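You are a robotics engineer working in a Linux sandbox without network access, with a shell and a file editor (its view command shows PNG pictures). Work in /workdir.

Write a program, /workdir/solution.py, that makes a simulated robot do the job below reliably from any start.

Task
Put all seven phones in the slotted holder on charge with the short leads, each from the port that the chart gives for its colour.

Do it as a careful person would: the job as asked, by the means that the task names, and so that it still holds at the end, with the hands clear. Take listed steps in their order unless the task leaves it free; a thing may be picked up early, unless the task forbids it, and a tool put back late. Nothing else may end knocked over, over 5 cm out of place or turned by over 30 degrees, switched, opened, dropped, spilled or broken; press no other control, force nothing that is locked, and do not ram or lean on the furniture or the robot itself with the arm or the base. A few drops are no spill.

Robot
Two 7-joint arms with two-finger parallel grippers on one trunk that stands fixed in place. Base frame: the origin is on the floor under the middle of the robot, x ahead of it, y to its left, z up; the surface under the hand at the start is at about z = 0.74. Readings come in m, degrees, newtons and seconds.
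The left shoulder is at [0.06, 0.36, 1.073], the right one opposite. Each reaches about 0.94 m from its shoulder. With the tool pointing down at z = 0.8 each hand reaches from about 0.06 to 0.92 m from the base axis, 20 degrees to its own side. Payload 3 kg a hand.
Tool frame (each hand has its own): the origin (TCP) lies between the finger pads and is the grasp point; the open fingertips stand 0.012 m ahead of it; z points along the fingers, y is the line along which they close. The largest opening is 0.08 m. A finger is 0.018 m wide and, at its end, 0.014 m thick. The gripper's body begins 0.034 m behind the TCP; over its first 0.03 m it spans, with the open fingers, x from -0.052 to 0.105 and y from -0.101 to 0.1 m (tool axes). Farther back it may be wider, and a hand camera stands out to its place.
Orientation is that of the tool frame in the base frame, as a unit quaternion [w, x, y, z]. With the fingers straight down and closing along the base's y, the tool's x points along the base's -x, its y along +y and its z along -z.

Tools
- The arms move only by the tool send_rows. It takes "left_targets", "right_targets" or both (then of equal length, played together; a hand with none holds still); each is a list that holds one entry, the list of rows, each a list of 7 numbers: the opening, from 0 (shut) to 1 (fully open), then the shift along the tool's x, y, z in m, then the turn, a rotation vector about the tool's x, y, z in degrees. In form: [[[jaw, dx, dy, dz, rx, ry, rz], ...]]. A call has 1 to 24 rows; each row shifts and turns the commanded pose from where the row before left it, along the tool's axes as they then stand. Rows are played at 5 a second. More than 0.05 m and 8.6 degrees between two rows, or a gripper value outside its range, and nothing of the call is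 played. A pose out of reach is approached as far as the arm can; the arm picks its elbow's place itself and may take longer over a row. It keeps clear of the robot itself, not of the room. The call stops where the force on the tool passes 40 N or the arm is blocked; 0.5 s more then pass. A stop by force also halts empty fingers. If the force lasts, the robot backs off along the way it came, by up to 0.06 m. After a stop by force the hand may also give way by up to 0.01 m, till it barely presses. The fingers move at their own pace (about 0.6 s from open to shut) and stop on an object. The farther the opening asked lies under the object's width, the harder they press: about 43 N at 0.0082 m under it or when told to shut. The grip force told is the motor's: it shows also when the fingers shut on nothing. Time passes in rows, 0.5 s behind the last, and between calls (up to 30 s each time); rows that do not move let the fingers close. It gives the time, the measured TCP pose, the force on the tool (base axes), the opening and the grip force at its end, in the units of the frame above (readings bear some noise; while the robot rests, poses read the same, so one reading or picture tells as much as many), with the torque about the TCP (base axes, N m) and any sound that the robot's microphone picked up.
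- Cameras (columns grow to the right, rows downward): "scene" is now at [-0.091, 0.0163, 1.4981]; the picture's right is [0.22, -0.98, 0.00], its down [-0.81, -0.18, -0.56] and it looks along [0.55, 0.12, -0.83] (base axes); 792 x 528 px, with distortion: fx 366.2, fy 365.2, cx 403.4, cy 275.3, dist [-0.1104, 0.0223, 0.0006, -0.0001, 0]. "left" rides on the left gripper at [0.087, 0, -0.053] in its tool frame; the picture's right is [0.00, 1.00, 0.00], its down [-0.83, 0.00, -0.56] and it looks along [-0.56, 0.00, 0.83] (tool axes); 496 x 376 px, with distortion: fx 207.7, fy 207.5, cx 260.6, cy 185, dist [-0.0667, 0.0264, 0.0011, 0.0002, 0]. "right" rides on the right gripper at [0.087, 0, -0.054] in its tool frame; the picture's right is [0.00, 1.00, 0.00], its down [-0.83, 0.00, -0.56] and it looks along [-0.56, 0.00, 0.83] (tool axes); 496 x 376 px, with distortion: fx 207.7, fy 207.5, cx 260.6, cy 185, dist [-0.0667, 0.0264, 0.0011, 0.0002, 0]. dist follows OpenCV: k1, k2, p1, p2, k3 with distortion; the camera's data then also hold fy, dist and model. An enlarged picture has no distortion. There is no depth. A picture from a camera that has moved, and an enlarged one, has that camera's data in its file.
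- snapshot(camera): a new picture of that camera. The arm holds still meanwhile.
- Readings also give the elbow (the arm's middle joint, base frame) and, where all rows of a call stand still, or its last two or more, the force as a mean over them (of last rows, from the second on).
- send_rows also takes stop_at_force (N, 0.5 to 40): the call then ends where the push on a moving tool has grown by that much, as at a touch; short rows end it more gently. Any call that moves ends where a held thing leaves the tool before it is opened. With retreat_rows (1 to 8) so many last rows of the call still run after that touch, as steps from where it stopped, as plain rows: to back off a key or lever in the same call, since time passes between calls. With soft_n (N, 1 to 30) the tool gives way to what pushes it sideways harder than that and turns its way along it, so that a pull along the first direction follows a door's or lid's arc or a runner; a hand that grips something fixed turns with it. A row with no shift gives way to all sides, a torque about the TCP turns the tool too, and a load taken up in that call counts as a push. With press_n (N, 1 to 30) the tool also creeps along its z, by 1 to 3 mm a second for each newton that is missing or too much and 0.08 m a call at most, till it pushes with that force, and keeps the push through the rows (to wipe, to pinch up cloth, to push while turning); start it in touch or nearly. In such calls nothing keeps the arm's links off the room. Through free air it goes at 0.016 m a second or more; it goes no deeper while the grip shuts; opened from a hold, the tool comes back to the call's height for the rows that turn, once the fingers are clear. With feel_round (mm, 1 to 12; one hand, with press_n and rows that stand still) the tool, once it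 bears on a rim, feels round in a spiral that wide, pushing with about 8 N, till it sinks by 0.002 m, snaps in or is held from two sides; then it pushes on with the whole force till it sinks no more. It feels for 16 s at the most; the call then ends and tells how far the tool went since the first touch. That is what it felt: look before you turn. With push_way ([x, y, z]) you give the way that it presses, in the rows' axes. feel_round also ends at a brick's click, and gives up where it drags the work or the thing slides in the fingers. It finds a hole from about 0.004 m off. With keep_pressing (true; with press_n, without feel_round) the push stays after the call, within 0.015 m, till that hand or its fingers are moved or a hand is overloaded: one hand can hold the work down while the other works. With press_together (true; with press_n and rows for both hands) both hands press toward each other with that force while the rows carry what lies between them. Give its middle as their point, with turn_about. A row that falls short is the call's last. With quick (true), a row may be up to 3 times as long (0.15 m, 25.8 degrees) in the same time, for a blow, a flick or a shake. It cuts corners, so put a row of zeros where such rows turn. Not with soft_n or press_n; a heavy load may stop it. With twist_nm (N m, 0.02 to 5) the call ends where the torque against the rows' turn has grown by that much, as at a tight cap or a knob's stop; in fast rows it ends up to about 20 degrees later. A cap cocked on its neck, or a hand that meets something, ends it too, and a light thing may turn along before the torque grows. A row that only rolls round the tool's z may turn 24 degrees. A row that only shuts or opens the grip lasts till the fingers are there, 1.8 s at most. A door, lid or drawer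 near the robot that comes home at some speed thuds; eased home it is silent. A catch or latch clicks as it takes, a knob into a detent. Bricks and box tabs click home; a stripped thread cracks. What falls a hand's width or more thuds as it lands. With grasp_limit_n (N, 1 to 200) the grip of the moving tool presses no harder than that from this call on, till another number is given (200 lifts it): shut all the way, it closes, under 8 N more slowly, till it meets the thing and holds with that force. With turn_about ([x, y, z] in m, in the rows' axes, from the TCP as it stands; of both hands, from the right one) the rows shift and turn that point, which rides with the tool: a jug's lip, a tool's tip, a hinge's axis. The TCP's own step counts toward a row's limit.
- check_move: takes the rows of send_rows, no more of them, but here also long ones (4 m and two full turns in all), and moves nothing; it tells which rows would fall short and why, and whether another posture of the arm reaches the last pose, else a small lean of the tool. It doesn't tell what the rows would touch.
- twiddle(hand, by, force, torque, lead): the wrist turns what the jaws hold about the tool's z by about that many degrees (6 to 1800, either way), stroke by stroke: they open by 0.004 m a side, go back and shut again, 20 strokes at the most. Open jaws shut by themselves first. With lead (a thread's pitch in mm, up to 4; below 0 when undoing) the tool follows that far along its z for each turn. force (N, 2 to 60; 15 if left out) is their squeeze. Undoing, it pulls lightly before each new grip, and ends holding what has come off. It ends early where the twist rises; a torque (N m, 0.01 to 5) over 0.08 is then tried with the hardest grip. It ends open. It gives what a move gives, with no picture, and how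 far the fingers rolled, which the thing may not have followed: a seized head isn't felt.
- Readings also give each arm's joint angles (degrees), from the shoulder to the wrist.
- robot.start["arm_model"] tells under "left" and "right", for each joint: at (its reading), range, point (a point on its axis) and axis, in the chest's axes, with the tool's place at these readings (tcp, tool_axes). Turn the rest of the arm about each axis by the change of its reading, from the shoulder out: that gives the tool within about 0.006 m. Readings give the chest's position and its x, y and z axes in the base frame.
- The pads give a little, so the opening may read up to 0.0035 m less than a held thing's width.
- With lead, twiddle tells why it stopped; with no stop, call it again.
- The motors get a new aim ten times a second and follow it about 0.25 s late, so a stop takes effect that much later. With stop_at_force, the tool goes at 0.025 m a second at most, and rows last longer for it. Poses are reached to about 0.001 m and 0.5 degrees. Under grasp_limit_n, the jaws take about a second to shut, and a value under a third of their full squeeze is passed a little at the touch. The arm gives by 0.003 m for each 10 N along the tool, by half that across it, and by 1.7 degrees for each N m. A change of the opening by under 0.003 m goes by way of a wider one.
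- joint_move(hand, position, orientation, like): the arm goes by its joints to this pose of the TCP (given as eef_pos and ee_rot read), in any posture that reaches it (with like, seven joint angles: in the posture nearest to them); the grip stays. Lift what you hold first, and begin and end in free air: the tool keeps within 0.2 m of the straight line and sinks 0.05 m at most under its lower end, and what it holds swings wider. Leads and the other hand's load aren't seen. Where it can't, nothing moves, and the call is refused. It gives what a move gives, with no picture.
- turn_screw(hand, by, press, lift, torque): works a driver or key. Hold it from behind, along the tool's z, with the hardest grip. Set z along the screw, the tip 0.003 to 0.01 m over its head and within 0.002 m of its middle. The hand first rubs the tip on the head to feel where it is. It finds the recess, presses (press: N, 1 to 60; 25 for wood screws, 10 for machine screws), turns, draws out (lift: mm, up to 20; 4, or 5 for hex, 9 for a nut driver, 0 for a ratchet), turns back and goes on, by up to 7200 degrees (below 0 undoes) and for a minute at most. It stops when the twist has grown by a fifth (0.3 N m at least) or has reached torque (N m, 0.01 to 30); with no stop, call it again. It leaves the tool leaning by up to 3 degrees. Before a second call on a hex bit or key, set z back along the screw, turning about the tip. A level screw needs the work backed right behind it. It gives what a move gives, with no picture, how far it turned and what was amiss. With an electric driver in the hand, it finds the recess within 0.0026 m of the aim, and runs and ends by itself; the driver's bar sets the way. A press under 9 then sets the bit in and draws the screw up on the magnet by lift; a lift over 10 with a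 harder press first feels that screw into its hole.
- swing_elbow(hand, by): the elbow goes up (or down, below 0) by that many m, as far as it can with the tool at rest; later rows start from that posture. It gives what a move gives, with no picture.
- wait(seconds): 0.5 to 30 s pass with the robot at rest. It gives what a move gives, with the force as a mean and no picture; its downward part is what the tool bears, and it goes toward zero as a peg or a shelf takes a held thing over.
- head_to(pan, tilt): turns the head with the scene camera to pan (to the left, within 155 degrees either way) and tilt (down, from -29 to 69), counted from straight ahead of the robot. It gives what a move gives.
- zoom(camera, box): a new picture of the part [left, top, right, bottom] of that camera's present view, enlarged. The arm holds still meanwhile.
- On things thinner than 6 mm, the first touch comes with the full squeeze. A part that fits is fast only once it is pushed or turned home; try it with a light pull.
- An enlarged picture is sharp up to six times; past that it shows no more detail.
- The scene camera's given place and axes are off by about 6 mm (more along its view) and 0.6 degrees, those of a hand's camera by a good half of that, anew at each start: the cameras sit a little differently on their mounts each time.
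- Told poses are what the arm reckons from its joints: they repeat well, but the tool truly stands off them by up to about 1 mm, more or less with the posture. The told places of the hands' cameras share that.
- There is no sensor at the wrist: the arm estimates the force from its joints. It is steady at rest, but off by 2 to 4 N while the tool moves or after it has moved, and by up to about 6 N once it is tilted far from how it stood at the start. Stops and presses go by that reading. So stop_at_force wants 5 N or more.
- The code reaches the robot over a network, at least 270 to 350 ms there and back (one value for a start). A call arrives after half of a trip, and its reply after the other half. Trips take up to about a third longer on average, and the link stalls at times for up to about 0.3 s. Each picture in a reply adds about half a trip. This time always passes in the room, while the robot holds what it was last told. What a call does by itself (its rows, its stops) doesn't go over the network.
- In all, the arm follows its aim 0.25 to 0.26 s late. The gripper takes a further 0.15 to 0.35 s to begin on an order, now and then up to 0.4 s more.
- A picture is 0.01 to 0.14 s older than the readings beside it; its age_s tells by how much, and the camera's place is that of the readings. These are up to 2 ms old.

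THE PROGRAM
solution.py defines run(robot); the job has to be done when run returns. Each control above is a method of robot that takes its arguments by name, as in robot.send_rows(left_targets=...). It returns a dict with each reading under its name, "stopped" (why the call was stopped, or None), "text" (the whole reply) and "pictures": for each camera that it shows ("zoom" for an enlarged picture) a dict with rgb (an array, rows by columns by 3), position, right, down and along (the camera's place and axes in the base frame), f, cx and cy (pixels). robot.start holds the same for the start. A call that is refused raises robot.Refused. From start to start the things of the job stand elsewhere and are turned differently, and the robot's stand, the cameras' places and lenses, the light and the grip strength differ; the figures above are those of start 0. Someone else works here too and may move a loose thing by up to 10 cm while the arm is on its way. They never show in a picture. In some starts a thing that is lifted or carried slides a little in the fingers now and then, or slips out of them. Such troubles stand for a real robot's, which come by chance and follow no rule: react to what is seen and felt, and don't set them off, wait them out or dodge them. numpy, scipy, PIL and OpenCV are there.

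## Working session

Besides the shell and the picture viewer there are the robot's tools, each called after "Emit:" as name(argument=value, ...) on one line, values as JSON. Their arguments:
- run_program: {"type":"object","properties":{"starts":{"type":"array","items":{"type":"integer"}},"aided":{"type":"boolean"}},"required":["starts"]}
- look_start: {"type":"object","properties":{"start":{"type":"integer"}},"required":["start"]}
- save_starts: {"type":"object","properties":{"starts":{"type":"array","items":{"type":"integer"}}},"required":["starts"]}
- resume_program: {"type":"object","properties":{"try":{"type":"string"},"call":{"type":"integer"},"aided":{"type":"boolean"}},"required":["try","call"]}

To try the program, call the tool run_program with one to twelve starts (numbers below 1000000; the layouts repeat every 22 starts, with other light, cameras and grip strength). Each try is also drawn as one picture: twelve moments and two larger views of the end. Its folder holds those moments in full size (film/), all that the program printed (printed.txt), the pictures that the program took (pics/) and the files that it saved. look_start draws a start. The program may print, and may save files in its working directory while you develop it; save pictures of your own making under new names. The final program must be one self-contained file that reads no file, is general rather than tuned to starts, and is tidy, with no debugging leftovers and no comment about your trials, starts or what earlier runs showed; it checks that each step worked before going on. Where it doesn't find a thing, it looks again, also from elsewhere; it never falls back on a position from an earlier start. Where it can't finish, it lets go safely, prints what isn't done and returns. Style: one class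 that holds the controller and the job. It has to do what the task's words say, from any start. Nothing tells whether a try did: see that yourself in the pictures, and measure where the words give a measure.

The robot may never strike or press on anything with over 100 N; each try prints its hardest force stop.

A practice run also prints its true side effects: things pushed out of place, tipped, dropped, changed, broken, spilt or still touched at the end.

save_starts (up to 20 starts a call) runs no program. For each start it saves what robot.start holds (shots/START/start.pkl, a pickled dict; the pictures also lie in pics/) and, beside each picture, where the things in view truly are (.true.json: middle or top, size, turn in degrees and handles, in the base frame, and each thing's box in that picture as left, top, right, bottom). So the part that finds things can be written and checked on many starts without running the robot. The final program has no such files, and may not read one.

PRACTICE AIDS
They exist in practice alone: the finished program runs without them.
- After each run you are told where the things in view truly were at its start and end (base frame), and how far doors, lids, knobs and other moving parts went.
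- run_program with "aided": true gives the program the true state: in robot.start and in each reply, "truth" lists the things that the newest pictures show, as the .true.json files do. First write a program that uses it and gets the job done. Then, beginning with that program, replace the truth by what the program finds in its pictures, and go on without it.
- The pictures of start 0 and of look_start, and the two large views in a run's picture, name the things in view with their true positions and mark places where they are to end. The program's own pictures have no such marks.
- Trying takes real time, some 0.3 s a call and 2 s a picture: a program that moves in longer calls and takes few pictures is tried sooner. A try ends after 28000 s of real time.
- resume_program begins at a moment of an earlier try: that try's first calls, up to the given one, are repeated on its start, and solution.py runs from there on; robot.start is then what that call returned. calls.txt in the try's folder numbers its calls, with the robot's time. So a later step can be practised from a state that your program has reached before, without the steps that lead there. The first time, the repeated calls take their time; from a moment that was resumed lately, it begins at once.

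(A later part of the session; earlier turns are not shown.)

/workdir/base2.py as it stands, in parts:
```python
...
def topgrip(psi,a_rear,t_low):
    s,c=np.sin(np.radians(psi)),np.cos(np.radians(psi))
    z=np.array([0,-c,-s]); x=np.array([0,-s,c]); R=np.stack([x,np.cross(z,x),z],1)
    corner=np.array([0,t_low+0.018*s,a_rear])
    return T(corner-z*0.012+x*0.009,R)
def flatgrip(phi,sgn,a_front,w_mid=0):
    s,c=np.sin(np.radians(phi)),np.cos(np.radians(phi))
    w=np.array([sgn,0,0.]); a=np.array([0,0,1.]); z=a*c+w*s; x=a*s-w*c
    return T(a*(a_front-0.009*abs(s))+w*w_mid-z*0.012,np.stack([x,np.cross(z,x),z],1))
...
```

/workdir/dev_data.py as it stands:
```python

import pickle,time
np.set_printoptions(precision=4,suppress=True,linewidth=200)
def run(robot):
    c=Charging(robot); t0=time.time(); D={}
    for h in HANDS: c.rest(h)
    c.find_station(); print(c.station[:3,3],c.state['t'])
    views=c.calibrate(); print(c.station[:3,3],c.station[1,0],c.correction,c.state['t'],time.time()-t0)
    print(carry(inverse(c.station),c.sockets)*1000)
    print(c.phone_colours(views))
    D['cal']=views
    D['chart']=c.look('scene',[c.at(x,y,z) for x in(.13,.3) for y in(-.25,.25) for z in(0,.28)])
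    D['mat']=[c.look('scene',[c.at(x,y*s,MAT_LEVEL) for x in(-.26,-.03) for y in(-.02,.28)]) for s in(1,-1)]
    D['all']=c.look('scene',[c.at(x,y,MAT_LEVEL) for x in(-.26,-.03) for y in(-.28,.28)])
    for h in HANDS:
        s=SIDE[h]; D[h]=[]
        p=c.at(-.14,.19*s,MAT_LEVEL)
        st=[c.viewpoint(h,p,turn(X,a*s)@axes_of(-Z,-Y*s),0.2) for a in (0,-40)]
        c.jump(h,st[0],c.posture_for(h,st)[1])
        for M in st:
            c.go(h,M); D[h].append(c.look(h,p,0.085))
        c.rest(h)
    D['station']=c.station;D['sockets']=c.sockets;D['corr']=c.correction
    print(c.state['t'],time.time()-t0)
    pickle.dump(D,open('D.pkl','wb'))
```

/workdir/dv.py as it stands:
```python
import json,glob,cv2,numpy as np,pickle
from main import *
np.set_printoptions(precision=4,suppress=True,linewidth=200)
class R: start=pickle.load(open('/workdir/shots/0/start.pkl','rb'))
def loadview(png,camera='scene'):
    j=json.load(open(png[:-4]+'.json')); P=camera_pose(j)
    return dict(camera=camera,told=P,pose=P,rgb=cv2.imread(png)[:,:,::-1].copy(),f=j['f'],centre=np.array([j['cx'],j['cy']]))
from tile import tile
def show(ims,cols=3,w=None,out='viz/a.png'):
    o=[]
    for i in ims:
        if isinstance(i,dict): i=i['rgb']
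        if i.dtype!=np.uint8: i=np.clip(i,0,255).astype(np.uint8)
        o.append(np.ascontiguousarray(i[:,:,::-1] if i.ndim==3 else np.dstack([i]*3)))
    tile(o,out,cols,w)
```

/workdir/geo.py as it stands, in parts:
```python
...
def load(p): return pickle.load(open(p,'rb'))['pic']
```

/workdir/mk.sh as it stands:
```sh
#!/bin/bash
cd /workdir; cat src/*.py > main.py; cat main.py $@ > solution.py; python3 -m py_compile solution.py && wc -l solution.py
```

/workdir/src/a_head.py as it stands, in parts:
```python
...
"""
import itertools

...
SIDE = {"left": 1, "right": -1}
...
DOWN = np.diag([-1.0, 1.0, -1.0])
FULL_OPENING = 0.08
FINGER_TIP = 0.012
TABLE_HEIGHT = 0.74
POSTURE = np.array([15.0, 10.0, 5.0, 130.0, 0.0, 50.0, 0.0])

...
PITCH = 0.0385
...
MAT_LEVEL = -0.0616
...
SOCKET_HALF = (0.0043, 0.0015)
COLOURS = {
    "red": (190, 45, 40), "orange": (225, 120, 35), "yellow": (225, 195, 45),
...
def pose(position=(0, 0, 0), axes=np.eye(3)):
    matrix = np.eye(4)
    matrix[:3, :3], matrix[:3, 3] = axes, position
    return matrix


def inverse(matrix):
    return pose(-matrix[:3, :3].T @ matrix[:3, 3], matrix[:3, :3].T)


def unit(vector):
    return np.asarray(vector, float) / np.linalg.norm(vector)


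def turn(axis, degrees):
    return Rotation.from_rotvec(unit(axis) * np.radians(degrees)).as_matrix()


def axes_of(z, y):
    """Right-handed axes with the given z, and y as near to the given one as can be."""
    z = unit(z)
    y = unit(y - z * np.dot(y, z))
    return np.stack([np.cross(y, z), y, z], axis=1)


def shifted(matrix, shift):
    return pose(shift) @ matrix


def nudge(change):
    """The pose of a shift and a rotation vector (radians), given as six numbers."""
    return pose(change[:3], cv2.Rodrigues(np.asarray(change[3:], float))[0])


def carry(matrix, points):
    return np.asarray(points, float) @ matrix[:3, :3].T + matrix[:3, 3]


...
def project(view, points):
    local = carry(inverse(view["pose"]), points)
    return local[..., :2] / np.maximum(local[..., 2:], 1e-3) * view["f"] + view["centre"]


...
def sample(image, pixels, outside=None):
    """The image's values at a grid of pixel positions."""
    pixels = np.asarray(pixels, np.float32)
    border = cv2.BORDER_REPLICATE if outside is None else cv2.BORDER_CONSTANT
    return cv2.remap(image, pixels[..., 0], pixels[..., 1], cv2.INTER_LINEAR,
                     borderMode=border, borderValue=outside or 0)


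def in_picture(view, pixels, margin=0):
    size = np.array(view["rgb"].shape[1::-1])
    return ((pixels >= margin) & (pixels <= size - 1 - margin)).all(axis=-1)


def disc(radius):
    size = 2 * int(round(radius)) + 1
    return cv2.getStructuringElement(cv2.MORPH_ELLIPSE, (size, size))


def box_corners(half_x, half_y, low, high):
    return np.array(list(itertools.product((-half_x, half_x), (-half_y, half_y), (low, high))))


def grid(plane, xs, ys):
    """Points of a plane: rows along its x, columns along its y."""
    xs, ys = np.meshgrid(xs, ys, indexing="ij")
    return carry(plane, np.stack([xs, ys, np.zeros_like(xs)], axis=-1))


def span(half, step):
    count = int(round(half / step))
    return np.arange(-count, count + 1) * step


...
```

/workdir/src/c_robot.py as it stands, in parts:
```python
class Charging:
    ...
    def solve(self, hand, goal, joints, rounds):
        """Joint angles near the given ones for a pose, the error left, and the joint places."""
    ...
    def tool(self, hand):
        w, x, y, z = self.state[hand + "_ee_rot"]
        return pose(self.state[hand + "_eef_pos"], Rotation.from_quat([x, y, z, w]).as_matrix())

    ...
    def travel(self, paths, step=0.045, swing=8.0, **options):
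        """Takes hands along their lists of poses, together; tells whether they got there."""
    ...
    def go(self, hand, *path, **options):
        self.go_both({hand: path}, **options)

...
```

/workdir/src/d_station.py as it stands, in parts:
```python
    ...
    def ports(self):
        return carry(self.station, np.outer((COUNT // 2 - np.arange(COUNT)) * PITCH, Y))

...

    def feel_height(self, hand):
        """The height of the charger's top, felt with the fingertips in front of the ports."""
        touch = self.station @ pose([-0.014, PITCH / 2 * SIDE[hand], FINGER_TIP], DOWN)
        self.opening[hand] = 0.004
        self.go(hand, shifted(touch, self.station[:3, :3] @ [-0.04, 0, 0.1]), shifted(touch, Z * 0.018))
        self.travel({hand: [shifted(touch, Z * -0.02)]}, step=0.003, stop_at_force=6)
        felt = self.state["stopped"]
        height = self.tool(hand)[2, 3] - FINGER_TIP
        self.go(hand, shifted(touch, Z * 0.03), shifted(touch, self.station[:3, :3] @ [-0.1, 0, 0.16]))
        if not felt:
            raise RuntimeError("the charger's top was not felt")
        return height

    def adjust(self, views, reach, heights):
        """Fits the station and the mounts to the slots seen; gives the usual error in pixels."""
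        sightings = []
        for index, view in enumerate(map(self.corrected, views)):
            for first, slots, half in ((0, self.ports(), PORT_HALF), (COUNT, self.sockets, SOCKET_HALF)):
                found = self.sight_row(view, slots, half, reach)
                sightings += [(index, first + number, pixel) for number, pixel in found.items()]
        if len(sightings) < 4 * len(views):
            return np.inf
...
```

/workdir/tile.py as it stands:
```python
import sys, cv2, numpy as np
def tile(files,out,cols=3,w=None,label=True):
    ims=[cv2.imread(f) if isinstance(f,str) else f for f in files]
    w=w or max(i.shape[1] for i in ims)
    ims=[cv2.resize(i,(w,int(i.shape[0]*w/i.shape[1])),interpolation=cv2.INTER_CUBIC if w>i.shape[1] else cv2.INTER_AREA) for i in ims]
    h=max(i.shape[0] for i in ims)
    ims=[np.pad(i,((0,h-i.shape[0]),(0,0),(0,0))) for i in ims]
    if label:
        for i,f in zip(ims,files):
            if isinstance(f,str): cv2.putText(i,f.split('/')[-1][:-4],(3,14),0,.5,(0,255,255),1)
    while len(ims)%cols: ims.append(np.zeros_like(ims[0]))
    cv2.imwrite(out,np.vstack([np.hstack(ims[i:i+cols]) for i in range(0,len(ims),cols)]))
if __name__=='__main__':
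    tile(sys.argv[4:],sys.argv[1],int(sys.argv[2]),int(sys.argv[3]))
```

```bash
cd /workdir && python3 - <<'E'
s=open('src/d_station.py').read()
a=s.index('    def feel_height'); b=s.index('    def adjust')
s=s[:a]+'''    def feel_height(self, hand):
        """The height of the charger's top, felt with the edge of the fingertips in front of the ports."""
        edge = pose([FINGER_HALF, 0, FINGER_TIP])
        touch = self.station @ pose([-0.016, PITCH / 2 * SIDE[hand], 0], turn(Y, -25) @ DOWN) @ inverse(edge)
        self.opening[hand] = 0.004
        self.go(hand, shifted(touch, self.station[:3, :3] @ [-0.04, 0, 0.1]), shifted(touch, Z * 0.018))
        self.travel({hand: [shifted(touch, Z * -0.015)]}, step=0.003, stop_at_force=6)
        felt = self.state["stopped"]
        height = (self.tool(hand) @ edge)[2, 3]
        self.go(hand, shifted(touch, Z * 0.03), shifted(touch, self.station[:3, :3] @ [-0.08, 0, 0.16]))
        if not felt or abs(height - self.station[2, 3]) > 0.012:
            raise RuntimeError("the charger's top was not felt where it was seen")
        return height

'''+s[b:]
open('src/d_station.py','w').write(s)
s=open('src/a_head.py').read()
s=s.replace('FINGER_TIP = 0.012\n','FINGER_TIP = 0.012\nFINGER_HALF = 0.009\n')
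s=s.replace('COLOURS = {','''PLUGS = {
    "wide": {"width": 0.016, "thick": 0.008, "length": 0.022, "shell": (0.012, 0.0045, 0.009)},
    "slim": {"width": 0.012, "thick": 0.0065, "length": 0.020, "shell": (0.0084, 0.0026, 0.0065)},
}
RELIEF = 0.007
CABLE_RADIUS = 0.002
CABLE_LENGTH = 0.338
COLOURS = {''')
open('src/a_head.py','w').write(s)
E
cat > src/b_plug.py <<'E'

def whiteness(rgb):
    """About 1 on a lit plug or cable, about 0 on anything dark or coloured."""
    rgb = cv2.GaussianBlur(rgb.astype(np.float32), (0, 0), 0.6)
    least = rgb.min(axis=2)
    low, high = np.percentile(least, [98, 99.5])
    rgb = rgb / np.maximum(np.median(rgb[(least >= low) & (least <= high)], axis=0), 1)
    return np.clip(1.7 * rgb.min(axis=2) - 0.7 * rgb.max(axis=2), 0.04, 1.1).astype(np.float32)


@functools.cache
def plug_parts(kind):
    """Corner points of a plug's convex parts: body, strain relief, shell, start of the cable."""
    size, rounding = PLUGS[kind], 0.0012
    ball = np.array([unit(way) for way in itertools.product((-1, 0, 1), repeat=3) if any(way)])
    core = box_corners(size["width"] / 2 - rounding, size["thick"] / 2 - rounding,
                       rounding - size["length"], -rounding)
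    angles = np.radians(np.arange(0, 360, 30))
    ring = np.stack([np.cos(angles), np.sin(angles), 0 * angles], axis=1)
    rear, end = -Z * size["length"], -Z * (size["length"] + RELIEF)
    return ((core[:, None] + ball * rounding).reshape(-1, 3),
            np.vstack([ring * 0.003 + rear, ring * 0.0024 + end]),
            box_corners(size["shell"][0] / 2, size["shell"][1] / 2, 0, size["shell"][2]),
            np.vstack([ring * CABLE_RADIUS + end, ring * CABLE_RADIUS + end - Z * 0.01]))


def hull_of(view, points):
    """The points that make the outline of a convex thing in a view, and their pixels."""
    pixels = project(view, points)
    order = cv2.convexHull(pixels.astype(np.float32), returnPoints=False)[:, 0]
    return points[order], pixels[order]


def outward(pixels):
    sides = np.roll(pixels, -1, axis=0) - pixels
    lengths = np.maximum(np.hypot(*sides.T), 1e-9)
    return sides[:, ::-1] * [1, -1] / lengths[:, None], lengths


def plug_outline(view, plug, kind):
    """Points on the outline of a plug's white parts, with their outward ways in the picture."""
    scale = view["f"] / np.linalg.norm(plug[:3, 3] - view["pose"][:3, 3])
    hulls = [hull_of(view, carry(plug, part)) for part in plug_parts(kind)]
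    covers = hulls + [hull_of(view, cover) for cover in view.get("covers", [])]
    outline = []
    for index, (points, pixels) in enumerate(hulls[:2]):
        normals, lengths = outward(pixels)
        ends = np.cumsum(lengths)
        places = np.arange(0, ends[-1], 0.0009 * scale)
        side = np.searchsorted(ends, places, "right")
        back = ((ends[side] - places) / lengths[side])[:, None]
        spots = points[side] * back + np.roll(points, -1, axis=0)[side] * (1 - back)
        seen = project(view, spots)
        free = in_picture(view, seen, 3)
        for _, cover in covers[:index] + covers[index + 1:]:
            free &= ((seen[:, None] - cover) * outward(cover)[0]).sum(axis=2).max(axis=1) > 0.0004 * scale
        outline.append((spots[free], normals[side][free]))
    return np.vstack([part[0] for part in outline]), np.vstack([part[1] for part in outline]), scale


def outline_edges(view, plug, kind, reach):
    """For each outline point: how far out the nearest white-to-dark edge lies (m), and its strength."""
    points, normals, scale = plug_outline(view, plug, kind)
    if not len(points):
        return points, normals, np.zeros(0), np.zeros(0), scale
    step = max(0.00012, 0.5 / scale)
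    offsets = span(reach + 3 * step, step)
    pixels = project(view, points)[:, None] + normals[:, None] * offsets[:, None] * scale
    profile = np.sqrt(sample(view["white"], pixels))
    drops = (profile[:, :-6] + profile[:, 1:-5] + profile[:, 2:-4]
             - profile[:, 4:-2] - profile[:, 5:-1] - profile[:, 6:]) / 3
    best = (drops * (1 - 0.6 * (offsets[3:-3] / (reach + step)) ** 2)).argmax(axis=1)
    return points, normals, offsets[3:-3][best], np.clip(drops[np.arange(len(best)), best] / 0.3, 0, 1), scale


def fit_plug(views, plug, kind, freedom, reaches=(0.003, 0.002, 0.0015, 0.001, 0.0007, 0.0007)):
    """Fits a plug's pose to its outline in the views; gives it and the share of the outline that is there.

    freedom says how far the guess may be off: along its own axes (m) and about them (degrees).
    """
    centre = pose(-Z * PLUGS[kind]["length"] / 2)
    guess, change = plug @ centre, np.zeros(6)
    stiffness = np.diag((0.002 / np.r_[freedom[:3], np.radians(freedom[3:])]) ** 2)
    for reach in reaches:
        normal, pull = stiffness.copy(), -stiffness @ change
        for view in views:
            points, ways, offsets, strengths, scale = outline_edges(view, plug, kind, reach)
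            sight = points - view["pose"][:3, 3]
            depth = sight @ view["pose"][:3, 2]
            across = ways @ view["pose"][:3, :2].T
            across = across - np.outer((across * sight).sum(axis=1) / depth, view["pose"][:3, 2])
            across = (across * (view["f"] / scale / depth)[:, None]) @ guess[:3, :3]
            levers = carry(inverse(guess), points) - change[:3]
            slopes = np.hstack([across, np.cross(levers, across)])
            weights = strengths ** 2 / (1 + (2 * offsets / reach) ** 2)
            normal += slopes.T @ (slopes * weights[:, None])
            pull += slopes.T @ (offsets * weights)
        change = change + np.linalg.solve(normal, pull)
        plug = guess @ nudge(change) @ inverse(centre)
    return plug, min(outline_share(view, plug, kind) for view in views)


def outline_share(view, plug, kind):
    _, _, offsets, strengths, scale = outline_edges(view, plug, kind, 0.0015)
    if len(offsets) < 15:
        return 0.0
    return np.mean(strengths * np.exp(-0.5 * (offsets / (0.0003 + 0.7 / scale)) ** 2))


def lying(kind, middle, heading, roll=0.0):
    """The pose of a plug that rests with its middle over this point of a level surface."""
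    size = PLUGS[kind]
    axes = turn(Z, heading) @ axes_of(X, Z) @ turn(Z, roll)
    height = (abs(axes[2, 0]) * size["width"] + abs(axes[2, 1]) * size["thick"]) / 2
    return pose(middle + Z * height + axes[:, 2] * size["length"] / 2, axes)


def middle_of(plug, kind):
    return carry(plug, -Z * PLUGS[kind]["length"] / 2)


def plug_template(sight, kind, heading, roll, step):
    """Weights that score how well a resting plug fits a level plan, seen along this line of sight."""
    count = 2 * int(0.03 / step) + 1
    masks = []
    for part in plug_parts(kind):
        points = carry(lying(kind, np.zeros(3), heading, roll), part)
        flat = points[:, :2] - np.outer(points[:, 2] - PLAN_HEIGHT, sight[:2] / sight[2])
        corners = cv2.convexHull(np.round((flat[:, ::-1] / step + count // 2) * 16).astype(np.int32))
        masks.append(cv2.fillConvexPoly(np.zeros((count, count), np.uint8), corners, 1, shift=4))
    body, relief, shell, cable = masks
    inside = cv2.erode(body, disc(1)) + 1.5 * (relief | cable) * (1 - body) + 0.4 * shell * (1 - body)
    whole = body | relief | shell | cable
    ring = cv2.dilate(body | relief | shell, disc(0.0025 / step)) * (1 - whole)
    ring = ring * (1 + 1.5 * cv2.dilate(shell, disc(0.003 / step)))
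    return (inside / inside.sum() - ring / ring.sum()).astype(np.float32)


def find_plugs(view, plane, xs, ys, kinds, least=0.5):
    """The plugs resting on a part of a level plane, as (share of outline seen, kind, pose)."""
    step = xs[1] - xs[0]
    pixels = project(view, grid(shifted(plane, Z * PLAN_HEIGHT), xs, ys))
    plan = np.clip((sample(view["white"], pixels, 0) - 0.28) / 0.2, 0, 1)
    sight = carry(inverse(plane), view["pose"][:3, 3]) - [xs.mean(), ys.mean(), 0]
    guesses = []
    for kind in kinds:
        options = list(itertools.product(range(0, 360, 12), (0, 45, 90, 135)))
        scores = np.array([cv2.filter2D(plan, -1, plug_template(sight, kind, *option, step),
                                        borderType=cv2.BORDER_CONSTANT) for option in options])
        best = scores.max(axis=0)
        for row, column in np.argwhere((best == cv2.dilate(best, disc(0.004 / step))) & (best > least)):
            near = scores[:, max(row - 2, 0):row + 3, max(column - 2, 0):column + 3].max(axis=(1, 2))
            for roll, choice in enumerate(near.reshape(-1, 4).argmax(axis=0)):
                if near[4 * choice + roll] > best[row, column] - 0.15:
                    middle = np.array([xs[row], ys[column], 0])
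                    guesses.append((kind, plane @ lying(kind, middle, *options[4 * choice + roll])))
    fitted = []
    for kind, guess in guesses:
        plug, share = fit_plug([view], guess, kind, (0.004, 0.002, 0.004, 8, 10, 20))
        fitted.append((share, kind, plug))
    plugs = []
    for share, kind, plug in sorted(fitted, key=lambda found: -found[0]):
        if share > 0.35 and all(np.linalg.norm(middle_of(plug, kind) - middle_of(other[2], other[1])) > 0.011
                                for other in plugs):
            plugs.append((share, kind, plug))
    return plugs

E
sed -i 's/^import itertools/import functools\nimport itertools/; s/^RELIEF = 0.007/RELIEF = 0.007\nPLAN_HEIGHT = 0.003/' src/a_head.py
./mk.sh dev_data.py
cat >> dv.py <<'E'
def draw(view,plugs,mag=1):
    im=cv2.resize(view['rgb'],None,fx=mag,fy=mag,interpolation=cv2.INTER_CUBIC)
    for share,kind,plug in plugs:
        col=(255,0,0) if kind=='wide' else (0,200,0)
        for part in plug_parts(kind)[:3]:
            px=hull_of(view,carry(plug,part))[1]
            cv2.polylines(im,[np.round(((px+.5)*mag-.5)*16).astype(np.int32)],True,col,1,cv2.LINE_AA,4)
        u=project(view,carry(plug,[0,0,.012]))*mag
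        roll=np.degrees(np.arctan2(plug[2,0],plug[2,1]))%180
        cv2.putText(im,'%.2f r%d'%(share,roll),(int(u[0]),int(u[1])),0,.45,(255,255,0),1,cv2.LINE_AA)
    return im
E
cat > t8.py <<'E'
from dv import *
import time
ims=[]
for s in (0,1):
    D=pickle.load(open(f'runs/009_start{s}/D.pkl','rb')); S=D['station']
    plane=S@pose([0,0,MAT_LEVEL])
    for v,sg in zip(D['mat'],(1,-1)):
        v['white']=whiteness(v['rgb']); t=time.time()
        P=find_plugs(v,plane,np.arange(-.27,-.02,.001),np.arange(-.02,.3,.001)-(.28 if sg<0 else 0),PLUGS)
        print(time.time()-t,[(round(p[0],2),p[1],np.round(middle_of(p[2],p[1]),3)) for p in P])
        ims.append(draw(v,P))
show(ims,2,900)
E
python3 t8.py
```

```text
768 solution.py
1.701411485671997 [(np.float64(0.97), 'wide', array([0.403, 0.213, 0.74 ])), (np.float64(0.97), 'wide', array([0.388, 0.276, 0.74 ])), (np.float64(0.96), 'wide', array([0.454, 0.228, 0.74 ])), (np.float64(0.95), 'wide', array([0.498, 0.222, 0.74 ])), (np.float64(0.94), 'wide', array([0.48 , 0.273, 0.74 ])), (np.float64(0.94), 'wide', array([0.428, 0.272, 0.74 ])), (np.float64(0.93), 'wide', array([0.342, 0.209, 0.74 ])), (np.float64(0.49), 'slim', array([0.5  , 0.233, 0.742])), (np.float64(0.47), 'slim', array([0.481, 0.284, 0.742])), (np.float64(0.46), 'slim', array([0.43 , 0.284, 0.742])), (np.float64(0.45), 'slim', array([0.39 , 0.287, 0.742])), (np.float64(0.45), 'slim', array([0.453, 0.053, 0.742])), (np.float64(0.45), 'slim', array([0.405, 0.224, 0.74 ])), (np.float64(0.45), 'slim', array([0.392, 0.054, 0.742])), (np.float64(0.44), 'slim', array([0.381, 0.19 , 0.742])), (np.float64(0.44), 'slim', array([0.5  , 0.053, 0.742])), (np.float64(0.44), 'slim', array([0.342, 0.22 , 0.742])), (np.float64(0.43), 'slim', array([0.477, 0.207, 0.742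])), (np.float64(0.42), 'slim', array([0.398, 0.144, 0.742])), (np.float64(0.42), 'slim', array([0.398, 0.181, 0.742])), (np.float64(0.41), 'slim', array([0.457, 0.238, 0.742])), (np.float64(0.4), 'slim', array([0.384, 0.246, 0.74 ])), (np.float64(0.39), 'slim', array([0.427, 0.057, 0.739])), (np.float64(0.36), 'slim', array([0.451, 0.197, 0.742])), (np.float64(0.36), 'slim', array([0.397, 0.16 , 0.739]))]
1.7883870601654053 [(np.float64(0.93), 'slim', array([ 0.373, -0.096,  0.739])), (np.float64(0.92), 'slim', array([ 0.36 , -0.163,  0.739])), (np.float64(0.92), 'slim', array([ 0.393, -0.159,  0.739])), (np.float64(0.92), 'slim', array([ 0.431, -0.1  ,  0.739])), (np.float64(0.91), 'slim', array([ 0.456, -0.145,  0.739])), (np.float64(0.89), 'slim', array([ 0.481, -0.1  ,  0.739])), (np.float64(0.88), 'slim', array([ 0.507, -0.151,  0.739])), (np.float64(0.49), 'slim', array([ 0.349, -0.002,  0.742])), (np.float64(0.47), 'slim', array([0.476, 0.072, 0.742])), (np.float64(0.47), 'slim', array([ 0.354, -0.028,  0.742])), (np.float64(0.46), 'slim', array([ 0.375, -0.001,  0.742])), (np.float64(0.46), 'slim', array([0.425, 0.075, 0.742])), (np.float64(0.45), 'slim', array([0.453, 0.075, 0.742])), (np.float64(0.45), 'slim', array([0.342, 0.073, 0.742])), (np.float64(0.45), 'slim', array([0.5  , 0.034, 0.742])), (np.float64(0.43), 'slim', array([0.499, 0.075, 0.742])), (np.float64(0.43), 'slim', array([ 0.35 , -0.013,  0.74 ])), (np.float64(0.42), 'slim', array([ 0.373, -0.065,  0.742])), (np.float64(0.39), 'slim', array([ 0.481, -0.015,  0.742])), (np.float64(0.39), 'wide', array([ 0.451, -0.135,  0.745])), (np.float64(0.38), 'slim', array([ 0.425, -0.08 ,  0.739])), (np.float64(0.38), 'wide', array([ 0.503, -0.139,  0.744])), (np.float64(0.38), 'slim', array([0.394, 0.069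, 0.74 ])), (np.float64(0.36), 'wide', array([ 0.426, -0.09 ,  0.744])), (np.float64(0.36), 'wide', array([ 0.391, -0.148,  0.744])), (np.float64(0.36), 'slim', array([0.452, 0.042, 0.742])), (np.float64(0.36), 'slim', array([ 0.375, -0.078,  0.744])), (np.float64(0.35), 'slim', array([ 0.476, -0.078,  0.738])), (np.float64(0.35), 'slim', array([ 0.502, -0.129,  0.738])), (np.float64(0.35), 'slim', array([ 0.355, -0.146,  0.741]))]
2.0207250118255615 [(np.float64(0.92), 'wide', array([0.526, 0.273, 0.74 ])), (np.float64(0.9), 'wide', array([0.455, 0.279, 0.74 ])), (np.float64(0.88), 'wide', array([0.511, 0.335, 0.74 ])), (np.float64(0.87), 'wide', array([0.367, 0.334, 0.74 ])), (np.float64(0.85), 'wide', array([0.402, 0.323, 0.744])), (np.float64(0.78), 'slim', array([0.374, 0.178, 0.742])), (np.float64(0.78), 'slim', array([0.38 , 0.145, 0.742])), (np.float64(0.68), 'slim', array([0.383, 0.11 , 0.742])), (np.float64(0.68), 'wide', array([0.343, 0.242, 0.743])), (np.float64(0.67), 'wide', array([0.34 , 0.258, 0.744])), (np.float64(0.5), 'slim', array([0.326, 0.191, 0.743])), (np.float64(0.49), 'slim', array([0.514, 0.346, 0.742])), (np.float64(0.49), 'slim', array([0.415, 0.109, 0.742])), (np.float64(0.48), 'slim', array([0.407, 0.336, 0.74 ])), (np.float64(0.48), 'slim', array([0.407, 0.197, 0.742])), (np.float64(0.47), 'slim', array([0.456, 0.291, 0.742])), (np.float64(0.46), 'slim', array([0.407, 0.294, 0.742])), (np.float64(0.45), 'slim', array([0.368, 0.347, 0.742])), (np.float64(0.45), 'wide', array([0.491, 0.114, 0.744])), (np.float64(0.45), 'slim', array([0.365, 0.219, 0.743])), (np.float64(0.43), 'slim', array([0.332, 0.211, 0.741])), (np.float64(0.43), 'slim', array([0.5  , 0.238, 0.742])), (np.float64(0.42), 'slim', array([0.413, 0.148, 0.742])), (np.float64(0.42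), 'slim', array([0.452, 0.103, 0.742])), (np.float64(0.41), 'slim', array([0.53 , 0.284, 0.739])), (np.float64(0.41), 'slim', array([0.406, 0.21 , 0.742])), (np.float64(0.38), 'slim', array([0.504, 0.286, 0.739])), (np.float64(0.37), 'slim', array([0.451, 0.214, 0.743])), (np.float64(0.36), 'slim', array([0.492, 0.104, 0.742]))]
2.055556535720825 [(np.float64(0.93), 'slim', array([ 0.332, -0.099,  0.739])), (np.float64(0.9), 'slim', array([ 0.384, -0.037,  0.739])), (np.float64(0.9), 'slim', array([ 0.426, -0.048,  0.742])), (np.float64(0.88), 'slim', array([ 0.486, -0.037,  0.739])), (np.float64(0.88), 'slim', array([ 0.455, -0.094,  0.739])), (np.float64(0.87), 'slim', array([ 0.506, -0.099,  0.739])), (np.float64(0.84), 'slim', array([ 0.373, -0.121,  0.739])), (np.float64(0.71), 'slim', array([0.384, 0.107, 0.739])), (np.float64(0.59), 'slim', array([0.383, 0.122, 0.742])), (np.float64(0.52), 'slim', array([0.32 , 0.125, 0.742])), (np.float64(0.5), 'slim', array([0.348, 0.026, 0.742])), (np.float64(0.5), 'slim', array([0.365, 0.061, 0.743])), (np.float64(0.49), 'slim', array([0.419, 0.067, 0.742])), (np.float64(0.49), 'slim', array([0.415, 0.105, 0.742])), (np.float64(0.48), 'slim', array([ 0.355, -0.007,  0.742])), (np.float64(0.48), 'slim', array([0.328, 0.076, 0.742])), (np.float64(0.47), 'slim', array([ 0.368, -0.092,  0.741])), (np.float64(0.47), 'slim', array([0.452, 0.126, 0.743])), (np.float64(0.45), 'slim', array([0.369, 0.072, 0.74 ])), (np.float64(0.45), 'slim', array([0.383, 0.02 , 0.742])), (np.float64(0.45), 'slim', array([ 0.506, -0.071,  0.743])), (np.float64(0.45), 'slim', array([ 0.487, -0.005,  0.743])), (np.float64(0.44), 'slim', array([0.386, 0.078, 0.74 ])), (np.float64(0.44), 'slim', array([ 0.384, -0.006,  0.742])), (np.float64(0.44), 'slim',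 array([ 0.364, -0.069,  0.74 ])), (np.float64(0.44), 'slim', array([ 0.36 , -0.031,  0.74 ])), (np.float64(0.43), 'slim', array([0.414, 0.118, 0.74 ])), (np.float64(0.43), 'slim', array([ 0.487, -0.026,  0.742])), (np.float64(0.42), 'wide', array([0.513, 0.114, 0.744])), (np.float64(0.42), 'slim', array([0.421, 0.079, 0.742])), (np.float64(0.42), 'slim', array([ 0.362, -0.049,  0.74 ])), (np.float64(0.41), 'slim', array([ 0.456, -0.073,  0.744])), (np.float64(0.41), 'slim', array([ 0.423, -0.02 ,  0.74 ])), (np.float64(0.41), 'slim', array([0.489, 0.02 , 0.743])), (np.float64(0.41), 'slim', array([0.49 , 0.032, 0.742])), (np.float64(0.4), 'slim', array([0.385, 0.044, 0.74 ])), (np.float64(0.4), 'wide', array([ 0.329, -0.087,  0.742])), (np.float64(0.39), 'slim', array([0.384, 0.031, 0.74 ])), (np.float64(0.39), 'slim', array([ 0.383, -0.022,  0.742])), (np.float64(0.38), 'slim', array([0.386, 0.056, 0.739])), (np.float64(0.38), 'slim', array([0.352, 0.004, 0.74 ])), (np.float64(0.38), 'slim', array([0.452, 0.071, 0.739])), (np.float64(0.37), 'slim', array([0.513, 0.052, 0.743])), (np.float64(0.36), 'slim', array([0.491, 0.063, 0.739])), (np.float64(0.36), 'slim', array([ 0.371, -0.105,  0.744])), (np.float64(0.36), 'slim', array([ 0.483, -0.016,  0.739]))]
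```

View /workdir/viz/a.png

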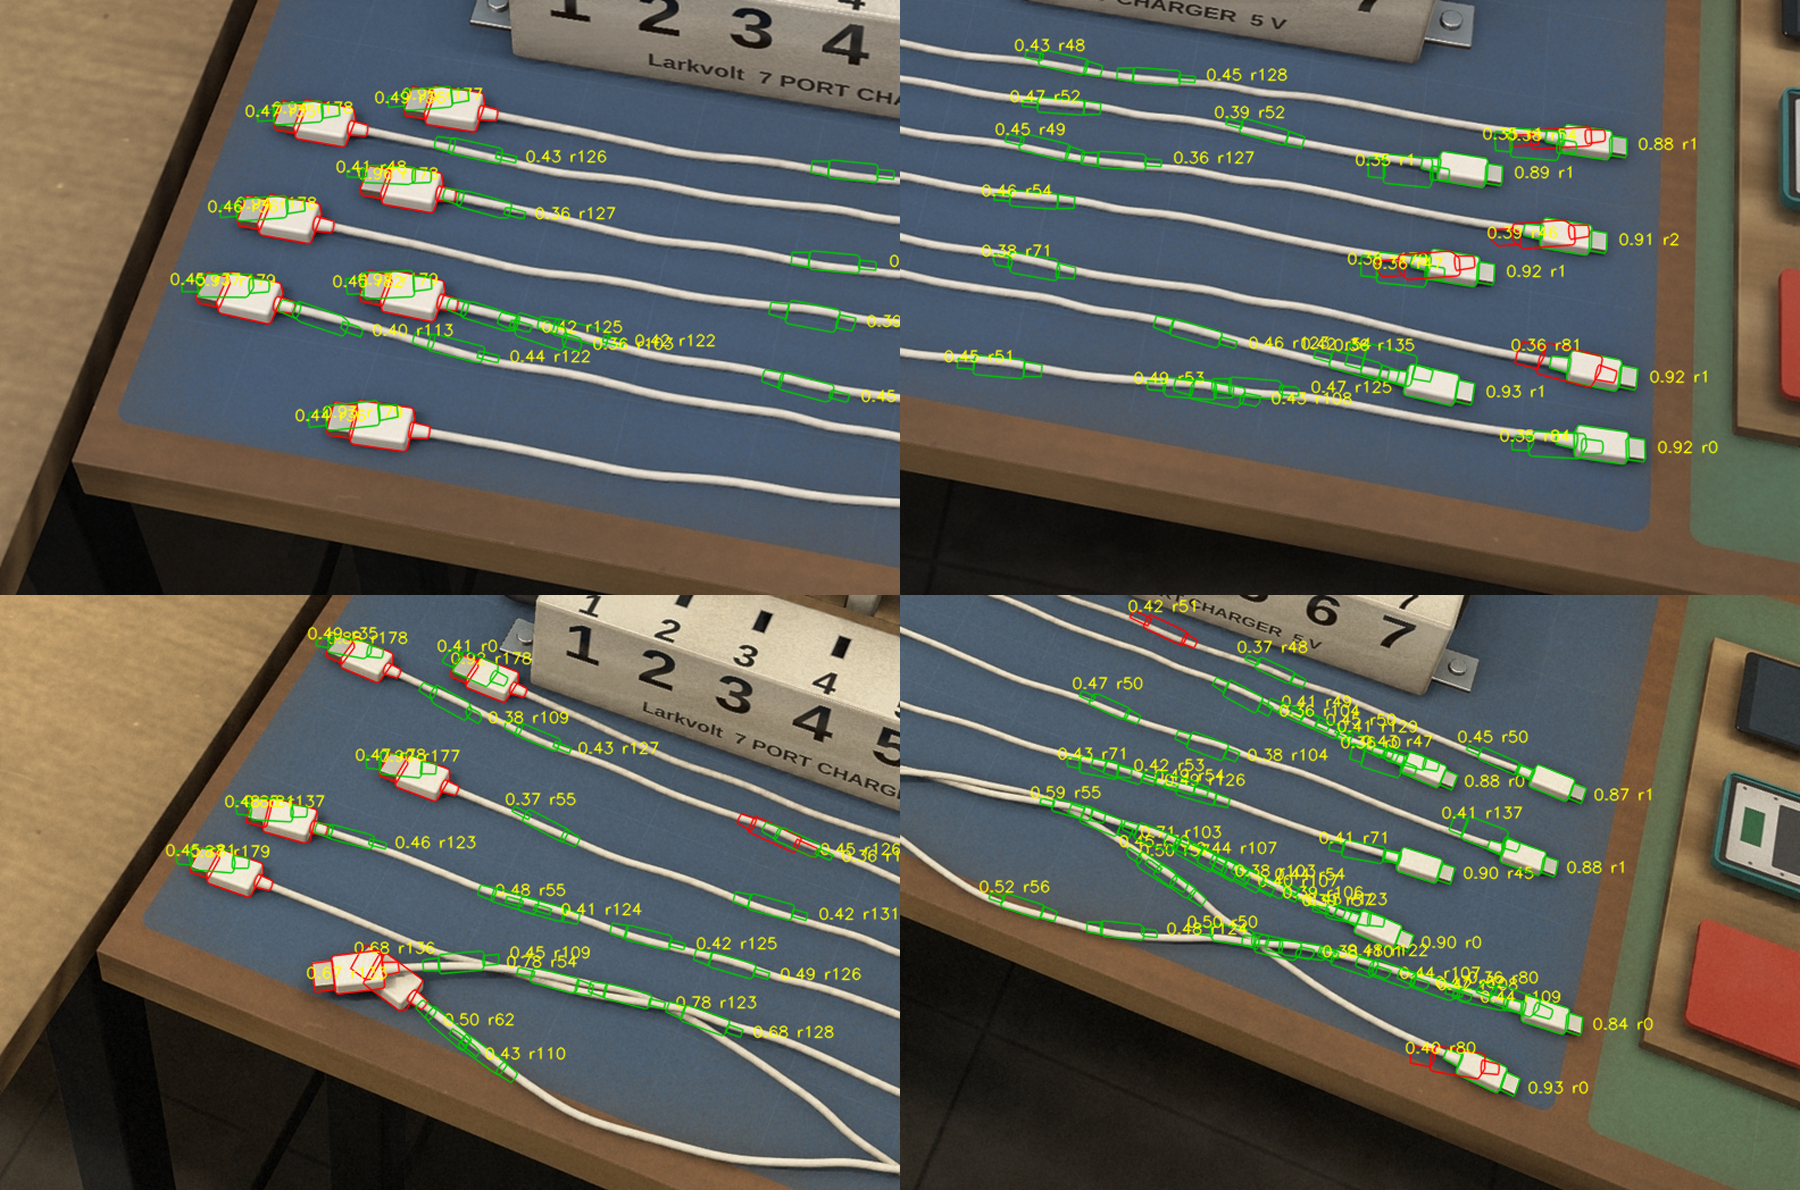

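```bash
cd /workdir && python3 - <<'E'
s=open('src/b_plug.py').read()
a=s.index('def outline_share'); b=s.index('def lying')
s=s[:a]+'''def outline_share(view, plug, kind):
    """How well a plug shows in a view, 0 to 1: its sides, its two ends, and nothing white ahead of it."""
    points, _, offsets, strengths, scale = outline_edges(view, plug, kind, 0.0015)
    if len(offsets) < 15:
        return 0.0
    size = PLUGS[kind]
    there = strengths * np.exp(-0.5 * (offsets / (0.0004 + 0.7 / scale)) ** 2)
    along = carry(inverse(plug), points)[:, 2]
    weights = np.where((along > -0.001) | (along < 0.001 - size["length"]), 1.6, 1.0)
    ahead = carry(plug, [[[x, 0, size["shell"][2] + z] for x in (-0.002, 0, 0.002) for z in (0.004, 0.006)]])
    blocked = np.mean(sample(view["white"], project(view, ahead), 0) > 0.4)
    return float(np.average(there, weights=weights) * (1 - 0.3 * blocked))


'''+s[b:]
s=s.replace("kinds, least=0.5)","kinds)").replace("(best > least)","(best > 0.52)").replace("share > 0.35 and","share > 0.45 and").replace("other[1])) > 0.011","other[1])) > 0.013")
s+='''
def top_grip(lean, rear, low):
    """Tool pose in a frame at the plug's shoulder (y up) for a grip from above, the camera over the tip.

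    The fingertips cover the plug from `rear` to its tip and reach down to `low`.
    """
    axes = axes_of(turn(X, lean) @ -Y, X)
    corner = np.array([0, low + 2 * FINGER_HALF * max(np.sin(np.radians(lean)), 0), rear])
    return pose(corner - axes[:, 2] * FINGER_TIP + axes[:, 0] * FINGER_HALF, axes)


def rear_grip(lean):
    """Tool pose in a plug's frame for a grip on its flats from behind, the camera on its -x side."""
    axes = axes_of(turn(Y, lean) @ Z, -Y)
    corner = REAR_GRIP_FRONT - FINGER_HALF * np.sin(np.radians(lean))
    return pose(Z * corner - axes[:, 2] * FINGER_TIP, axes)


def hand_boxes(opening):
    """The hand as boxes in the tool frame: middles and half sizes."""
    boxes = [((-0.026, 0.026), (-0.101, 0.101), (-0.11, -0.034)),
             ((-0.052, 0.0), (-0.026, 0.026), (-0.11, -0.046)),
             ((0.07, 0.105), (-0.017, 0.017), (-0.085, -0.044)),
             ((0.03, 0.09), (-0.01, 0.01), (-0.13, -0.07)),
             ((-0.048, 0.048), (-0.048, 0.048), (-0.26, -0.11))]
    for side in (-1, 1):
        boxes += [((-FINGER_HALF, FINGER_HALF), (side * opening / 2, side * (opening / 2 + thick)), reach)
                  for thick, reach in ((FINGER_THICK, (-0.008, FINGER_TIP)), (0.026, (-0.034, -0.008)))]
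    boxes = np.array(boxes)
    return boxes.mean(axis=2), abs(np.diff(boxes, axis=2)[..., 0]) / 2


@functools.cache
def hand_points(opening):
    """Points along the edges of the hand's boxes."""
    points = []
    for middle, half in zip(*hand_boxes(opening)):
        for axis in range(3):
            lines = [np.linspace(-size, size, int(size / 0.005) + 2 if index == axis else 2)
                     for index, size in enumerate(half)]
            points += [middle + point for point in itertools.product(*lines)]
    return np.array(points)


def box_distance(points, middles, halves):
    """The least distance from the points to the boxes; below 0 inside one."""
    out = abs(points[:, None] - middles) - halves
    return (np.linalg.norm(np.maximum(out, 0), axis=2) + np.minimum(out.max(axis=2), 0)).min()

'''
open('src/b_plug.py','w').write(s)
s=open('src/a_head.py').read()
s=s.replace('FINGER_HALF = 0.009\n','FINGER_HALF = 0.009\nFINGER_THICK = 0.014\nTOP_GRIP_REAR = -0.0085\nREAR_GRIP_FRONT = -0.0102\n')
open('src/a_head.py','w').write(s)
E
./mk.sh; cat > t9.py <<'E'
from dv import *
import base2
print(top_grip(10,-.009,-.0032)); print(base2.topgrip(10,-.009,-.0032))
print(rear_grip(10)); print(base2.flatgrip(10,1,-.0102))
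print(axes_of(-Z,-Y), axes_of(-Z,-Y)@rear_grip(10)[:3,:3])
def hh(GA,GB,oa,ob):
    return min(box_distance(carry(inverse(GA)@GB,hand_points(ob)),*hand_boxes(oa)),box_distance(carry(inverse(GB)@GA,hand_points(oa)),*hand_boxes(ob)))
def body(GA,GB):
    m,h=hand_boxes(.01); P=np.vstack([a+np.array(list(itertools.product(*[np.linspace(-s,s,14) for s in b]))) for a,b in zip(m[:5],h[:5])])
    return box_distance(carry(inverse(GA)@GB,P),m[:5],h[:5])
for psi in (0,5,10,15):
    print(psi,[[round(body(pose(axes=turn(Z,r))@top_grip(psi,-.0085,-.003),rear_grip(phi))*1000,1) for phi in (10,20,30,40)] for r in (0,90,-90)])
E
python3 t9.py; sed -i 's/^        print(time.*$/        print(round(time.time()-t,1),[(round(p[0],2),p[1][0]) for p in P])/' t8.py; python3 t8.py
```

```text
802 solution.py
[[ 0.      1.      0.      0.    ]
 [ 0.1736  0.     -0.9848  0.0133]
 [-0.9848  0.     -0.1736 -0.0158]
 [ 0.      0.      0.      1.    ]]
[[ 0.     -1.      0.      0.    ]
 [-0.1736 -0.     -0.9848  0.0102]
 [ 0.9848  0.     -0.1736  0.0019]
 [ 0.      0.      0.      1.    ]]
[[-0.9848 -0.      0.1736 -0.0021]
 [ 0.     -1.      0.     -0.    ]
 [ 0.1736 -0.      0.9848 -0.0236]
 [ 0.      0.      0.      1.    ]]
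[[-0.9848  0.      0.1736 -0.0021]
 [ 0.     -1.      0.      0.    ]
 [ 0.1736  0.      0.9848 -0.0236]
 [ 0.      0.      0.      1.    ]]
[[ 1.  0. -0.]
 [ 0. -1. -0.]
 [-0.  0. -1.]] [[-0.9848  0.      0.1736]
 [ 0.      1.      0.    ]
 [-0.1736  0.     -0.9848]]
0 [[np.float64(-15.4), np.float64(-11.7), np.float64(-9.5), np.float64(-9.0)], [np.float64(-16.2), np.float64(-16.2), np.float64(-20.7), np.float64(-24.8)], [np.float64(13.6), np.float64(24.1), np.float64(37.0), np.float64(50.4)]]
5 [[np.float64(-15.5), np.float64(-13.7), np.float64(-9.5), np.float64(-4.2)], [np.float64(-16.2), np.float64(-16.2), np.float64(-16.2), np.float64(-25.1)], [np.float64(20.6), np.float64(32.4), np.float64(45.8), np.float64(59.5)]]
10 [[np.float64(-14.2), np.float64(-13.5), np.float64(-7.7), np.float64(-1.5)], [np.float64(-15.7), np.float64(-16.2), np.float64(-16.2), np.float64(-20.9)], [np.float64(27.9), np.float64(40.9), np.float64(54.6), np.float64(68.4)]]
15 [[np.float64(-15.3), np.float64(-15.9), np.float64(-10.7), np.float64(-4.1)], [np.float64(-16.2), np.float64(-16.0), np.float64(-16.2), np.float64(-16.5)], [np.float64(35.9), np.float64(49.5), np.float64(63.4), np.float64(74.9)]]
1.8 [(0.97, 'w'), (0.96, 'w'), (0.96, 'w'), (0.95, 'w'), (0.95, 'w'), (0.94, 'w'), (0.94, 'w'), (0.47, 's'), (0.46, 's'), (0.46, 's'), (0.46, 's'), (0.46, 's')]
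1.8 [(0.95, 's'), (0.94, 's'), (0.94, 's'), (0.93, 's'), (0.92, 's'), (0.9, 's'), (0.9, 's'), (0.48, 's'), (0.47, 's'), (0.46, 's'), (0.45, 's')]
2.2 [(0.92, 'w'), (0.91, 'w'), (0.88, 'w'), (0.88, 'w'), (0.86, 'w'), (0.7, 's'), (0.66, 'w'), (0.65, 'w'), (0.54, 's'), (0.54, 's'), (0.53, 's'), (0.51, 's'), (0.49, 's'), (0.48, 'w')]
2.1 [(0.93, 's'), (0.91, 's'), (0.91, 's'), (0.9, 's'), (0.89, 's'), (0.88, 's'), (0.87, 's'), (0.73, 's'), (0.52, 's'), (0.5, 's'), (0.5, 's'), (0.49, 's'), (0.48, 's'), (0.48, 's'), (0.46, 's'), (0.45, 's')]
```

```bash
cd /workdir && sed -i 's/axes_of(turn(X, lean) @ -Y, X)/axes_of(turn(X, lean) @ -Y, -X)/' src/b_plug.py && ./mk.sh && sed -i 's/round(body(\(.*\))\*1000,1) for phi/int(body(\1)*1000) for phi/' t9.py && python3 t9.py | sed -n '1,4p;22,30p'
```

```text
802 solution.py
[[ 0.     -1.      0.      0.    ]
 [-0.1736  0.     -0.9848  0.0102]
 [ 0.9848  0.     -0.1736  0.0019]
 [ 0.      0.      0.      1.    ]]
0 [[2, 1, 2, 2], [-2, -15, -24, -23], [29, 42, 55, 66]]
5 [[8, 6, 6, 6], [7, -9, -21, -24], [36, 50, 62, 72]]
10 [[13, 12, 11, 11], [16, -1, -15, -24], [43, 57, 69, 77]]
15 [[18, 16, 15, 14], [21, 7, -9, -21], [51, 64, 74, 81]]
```

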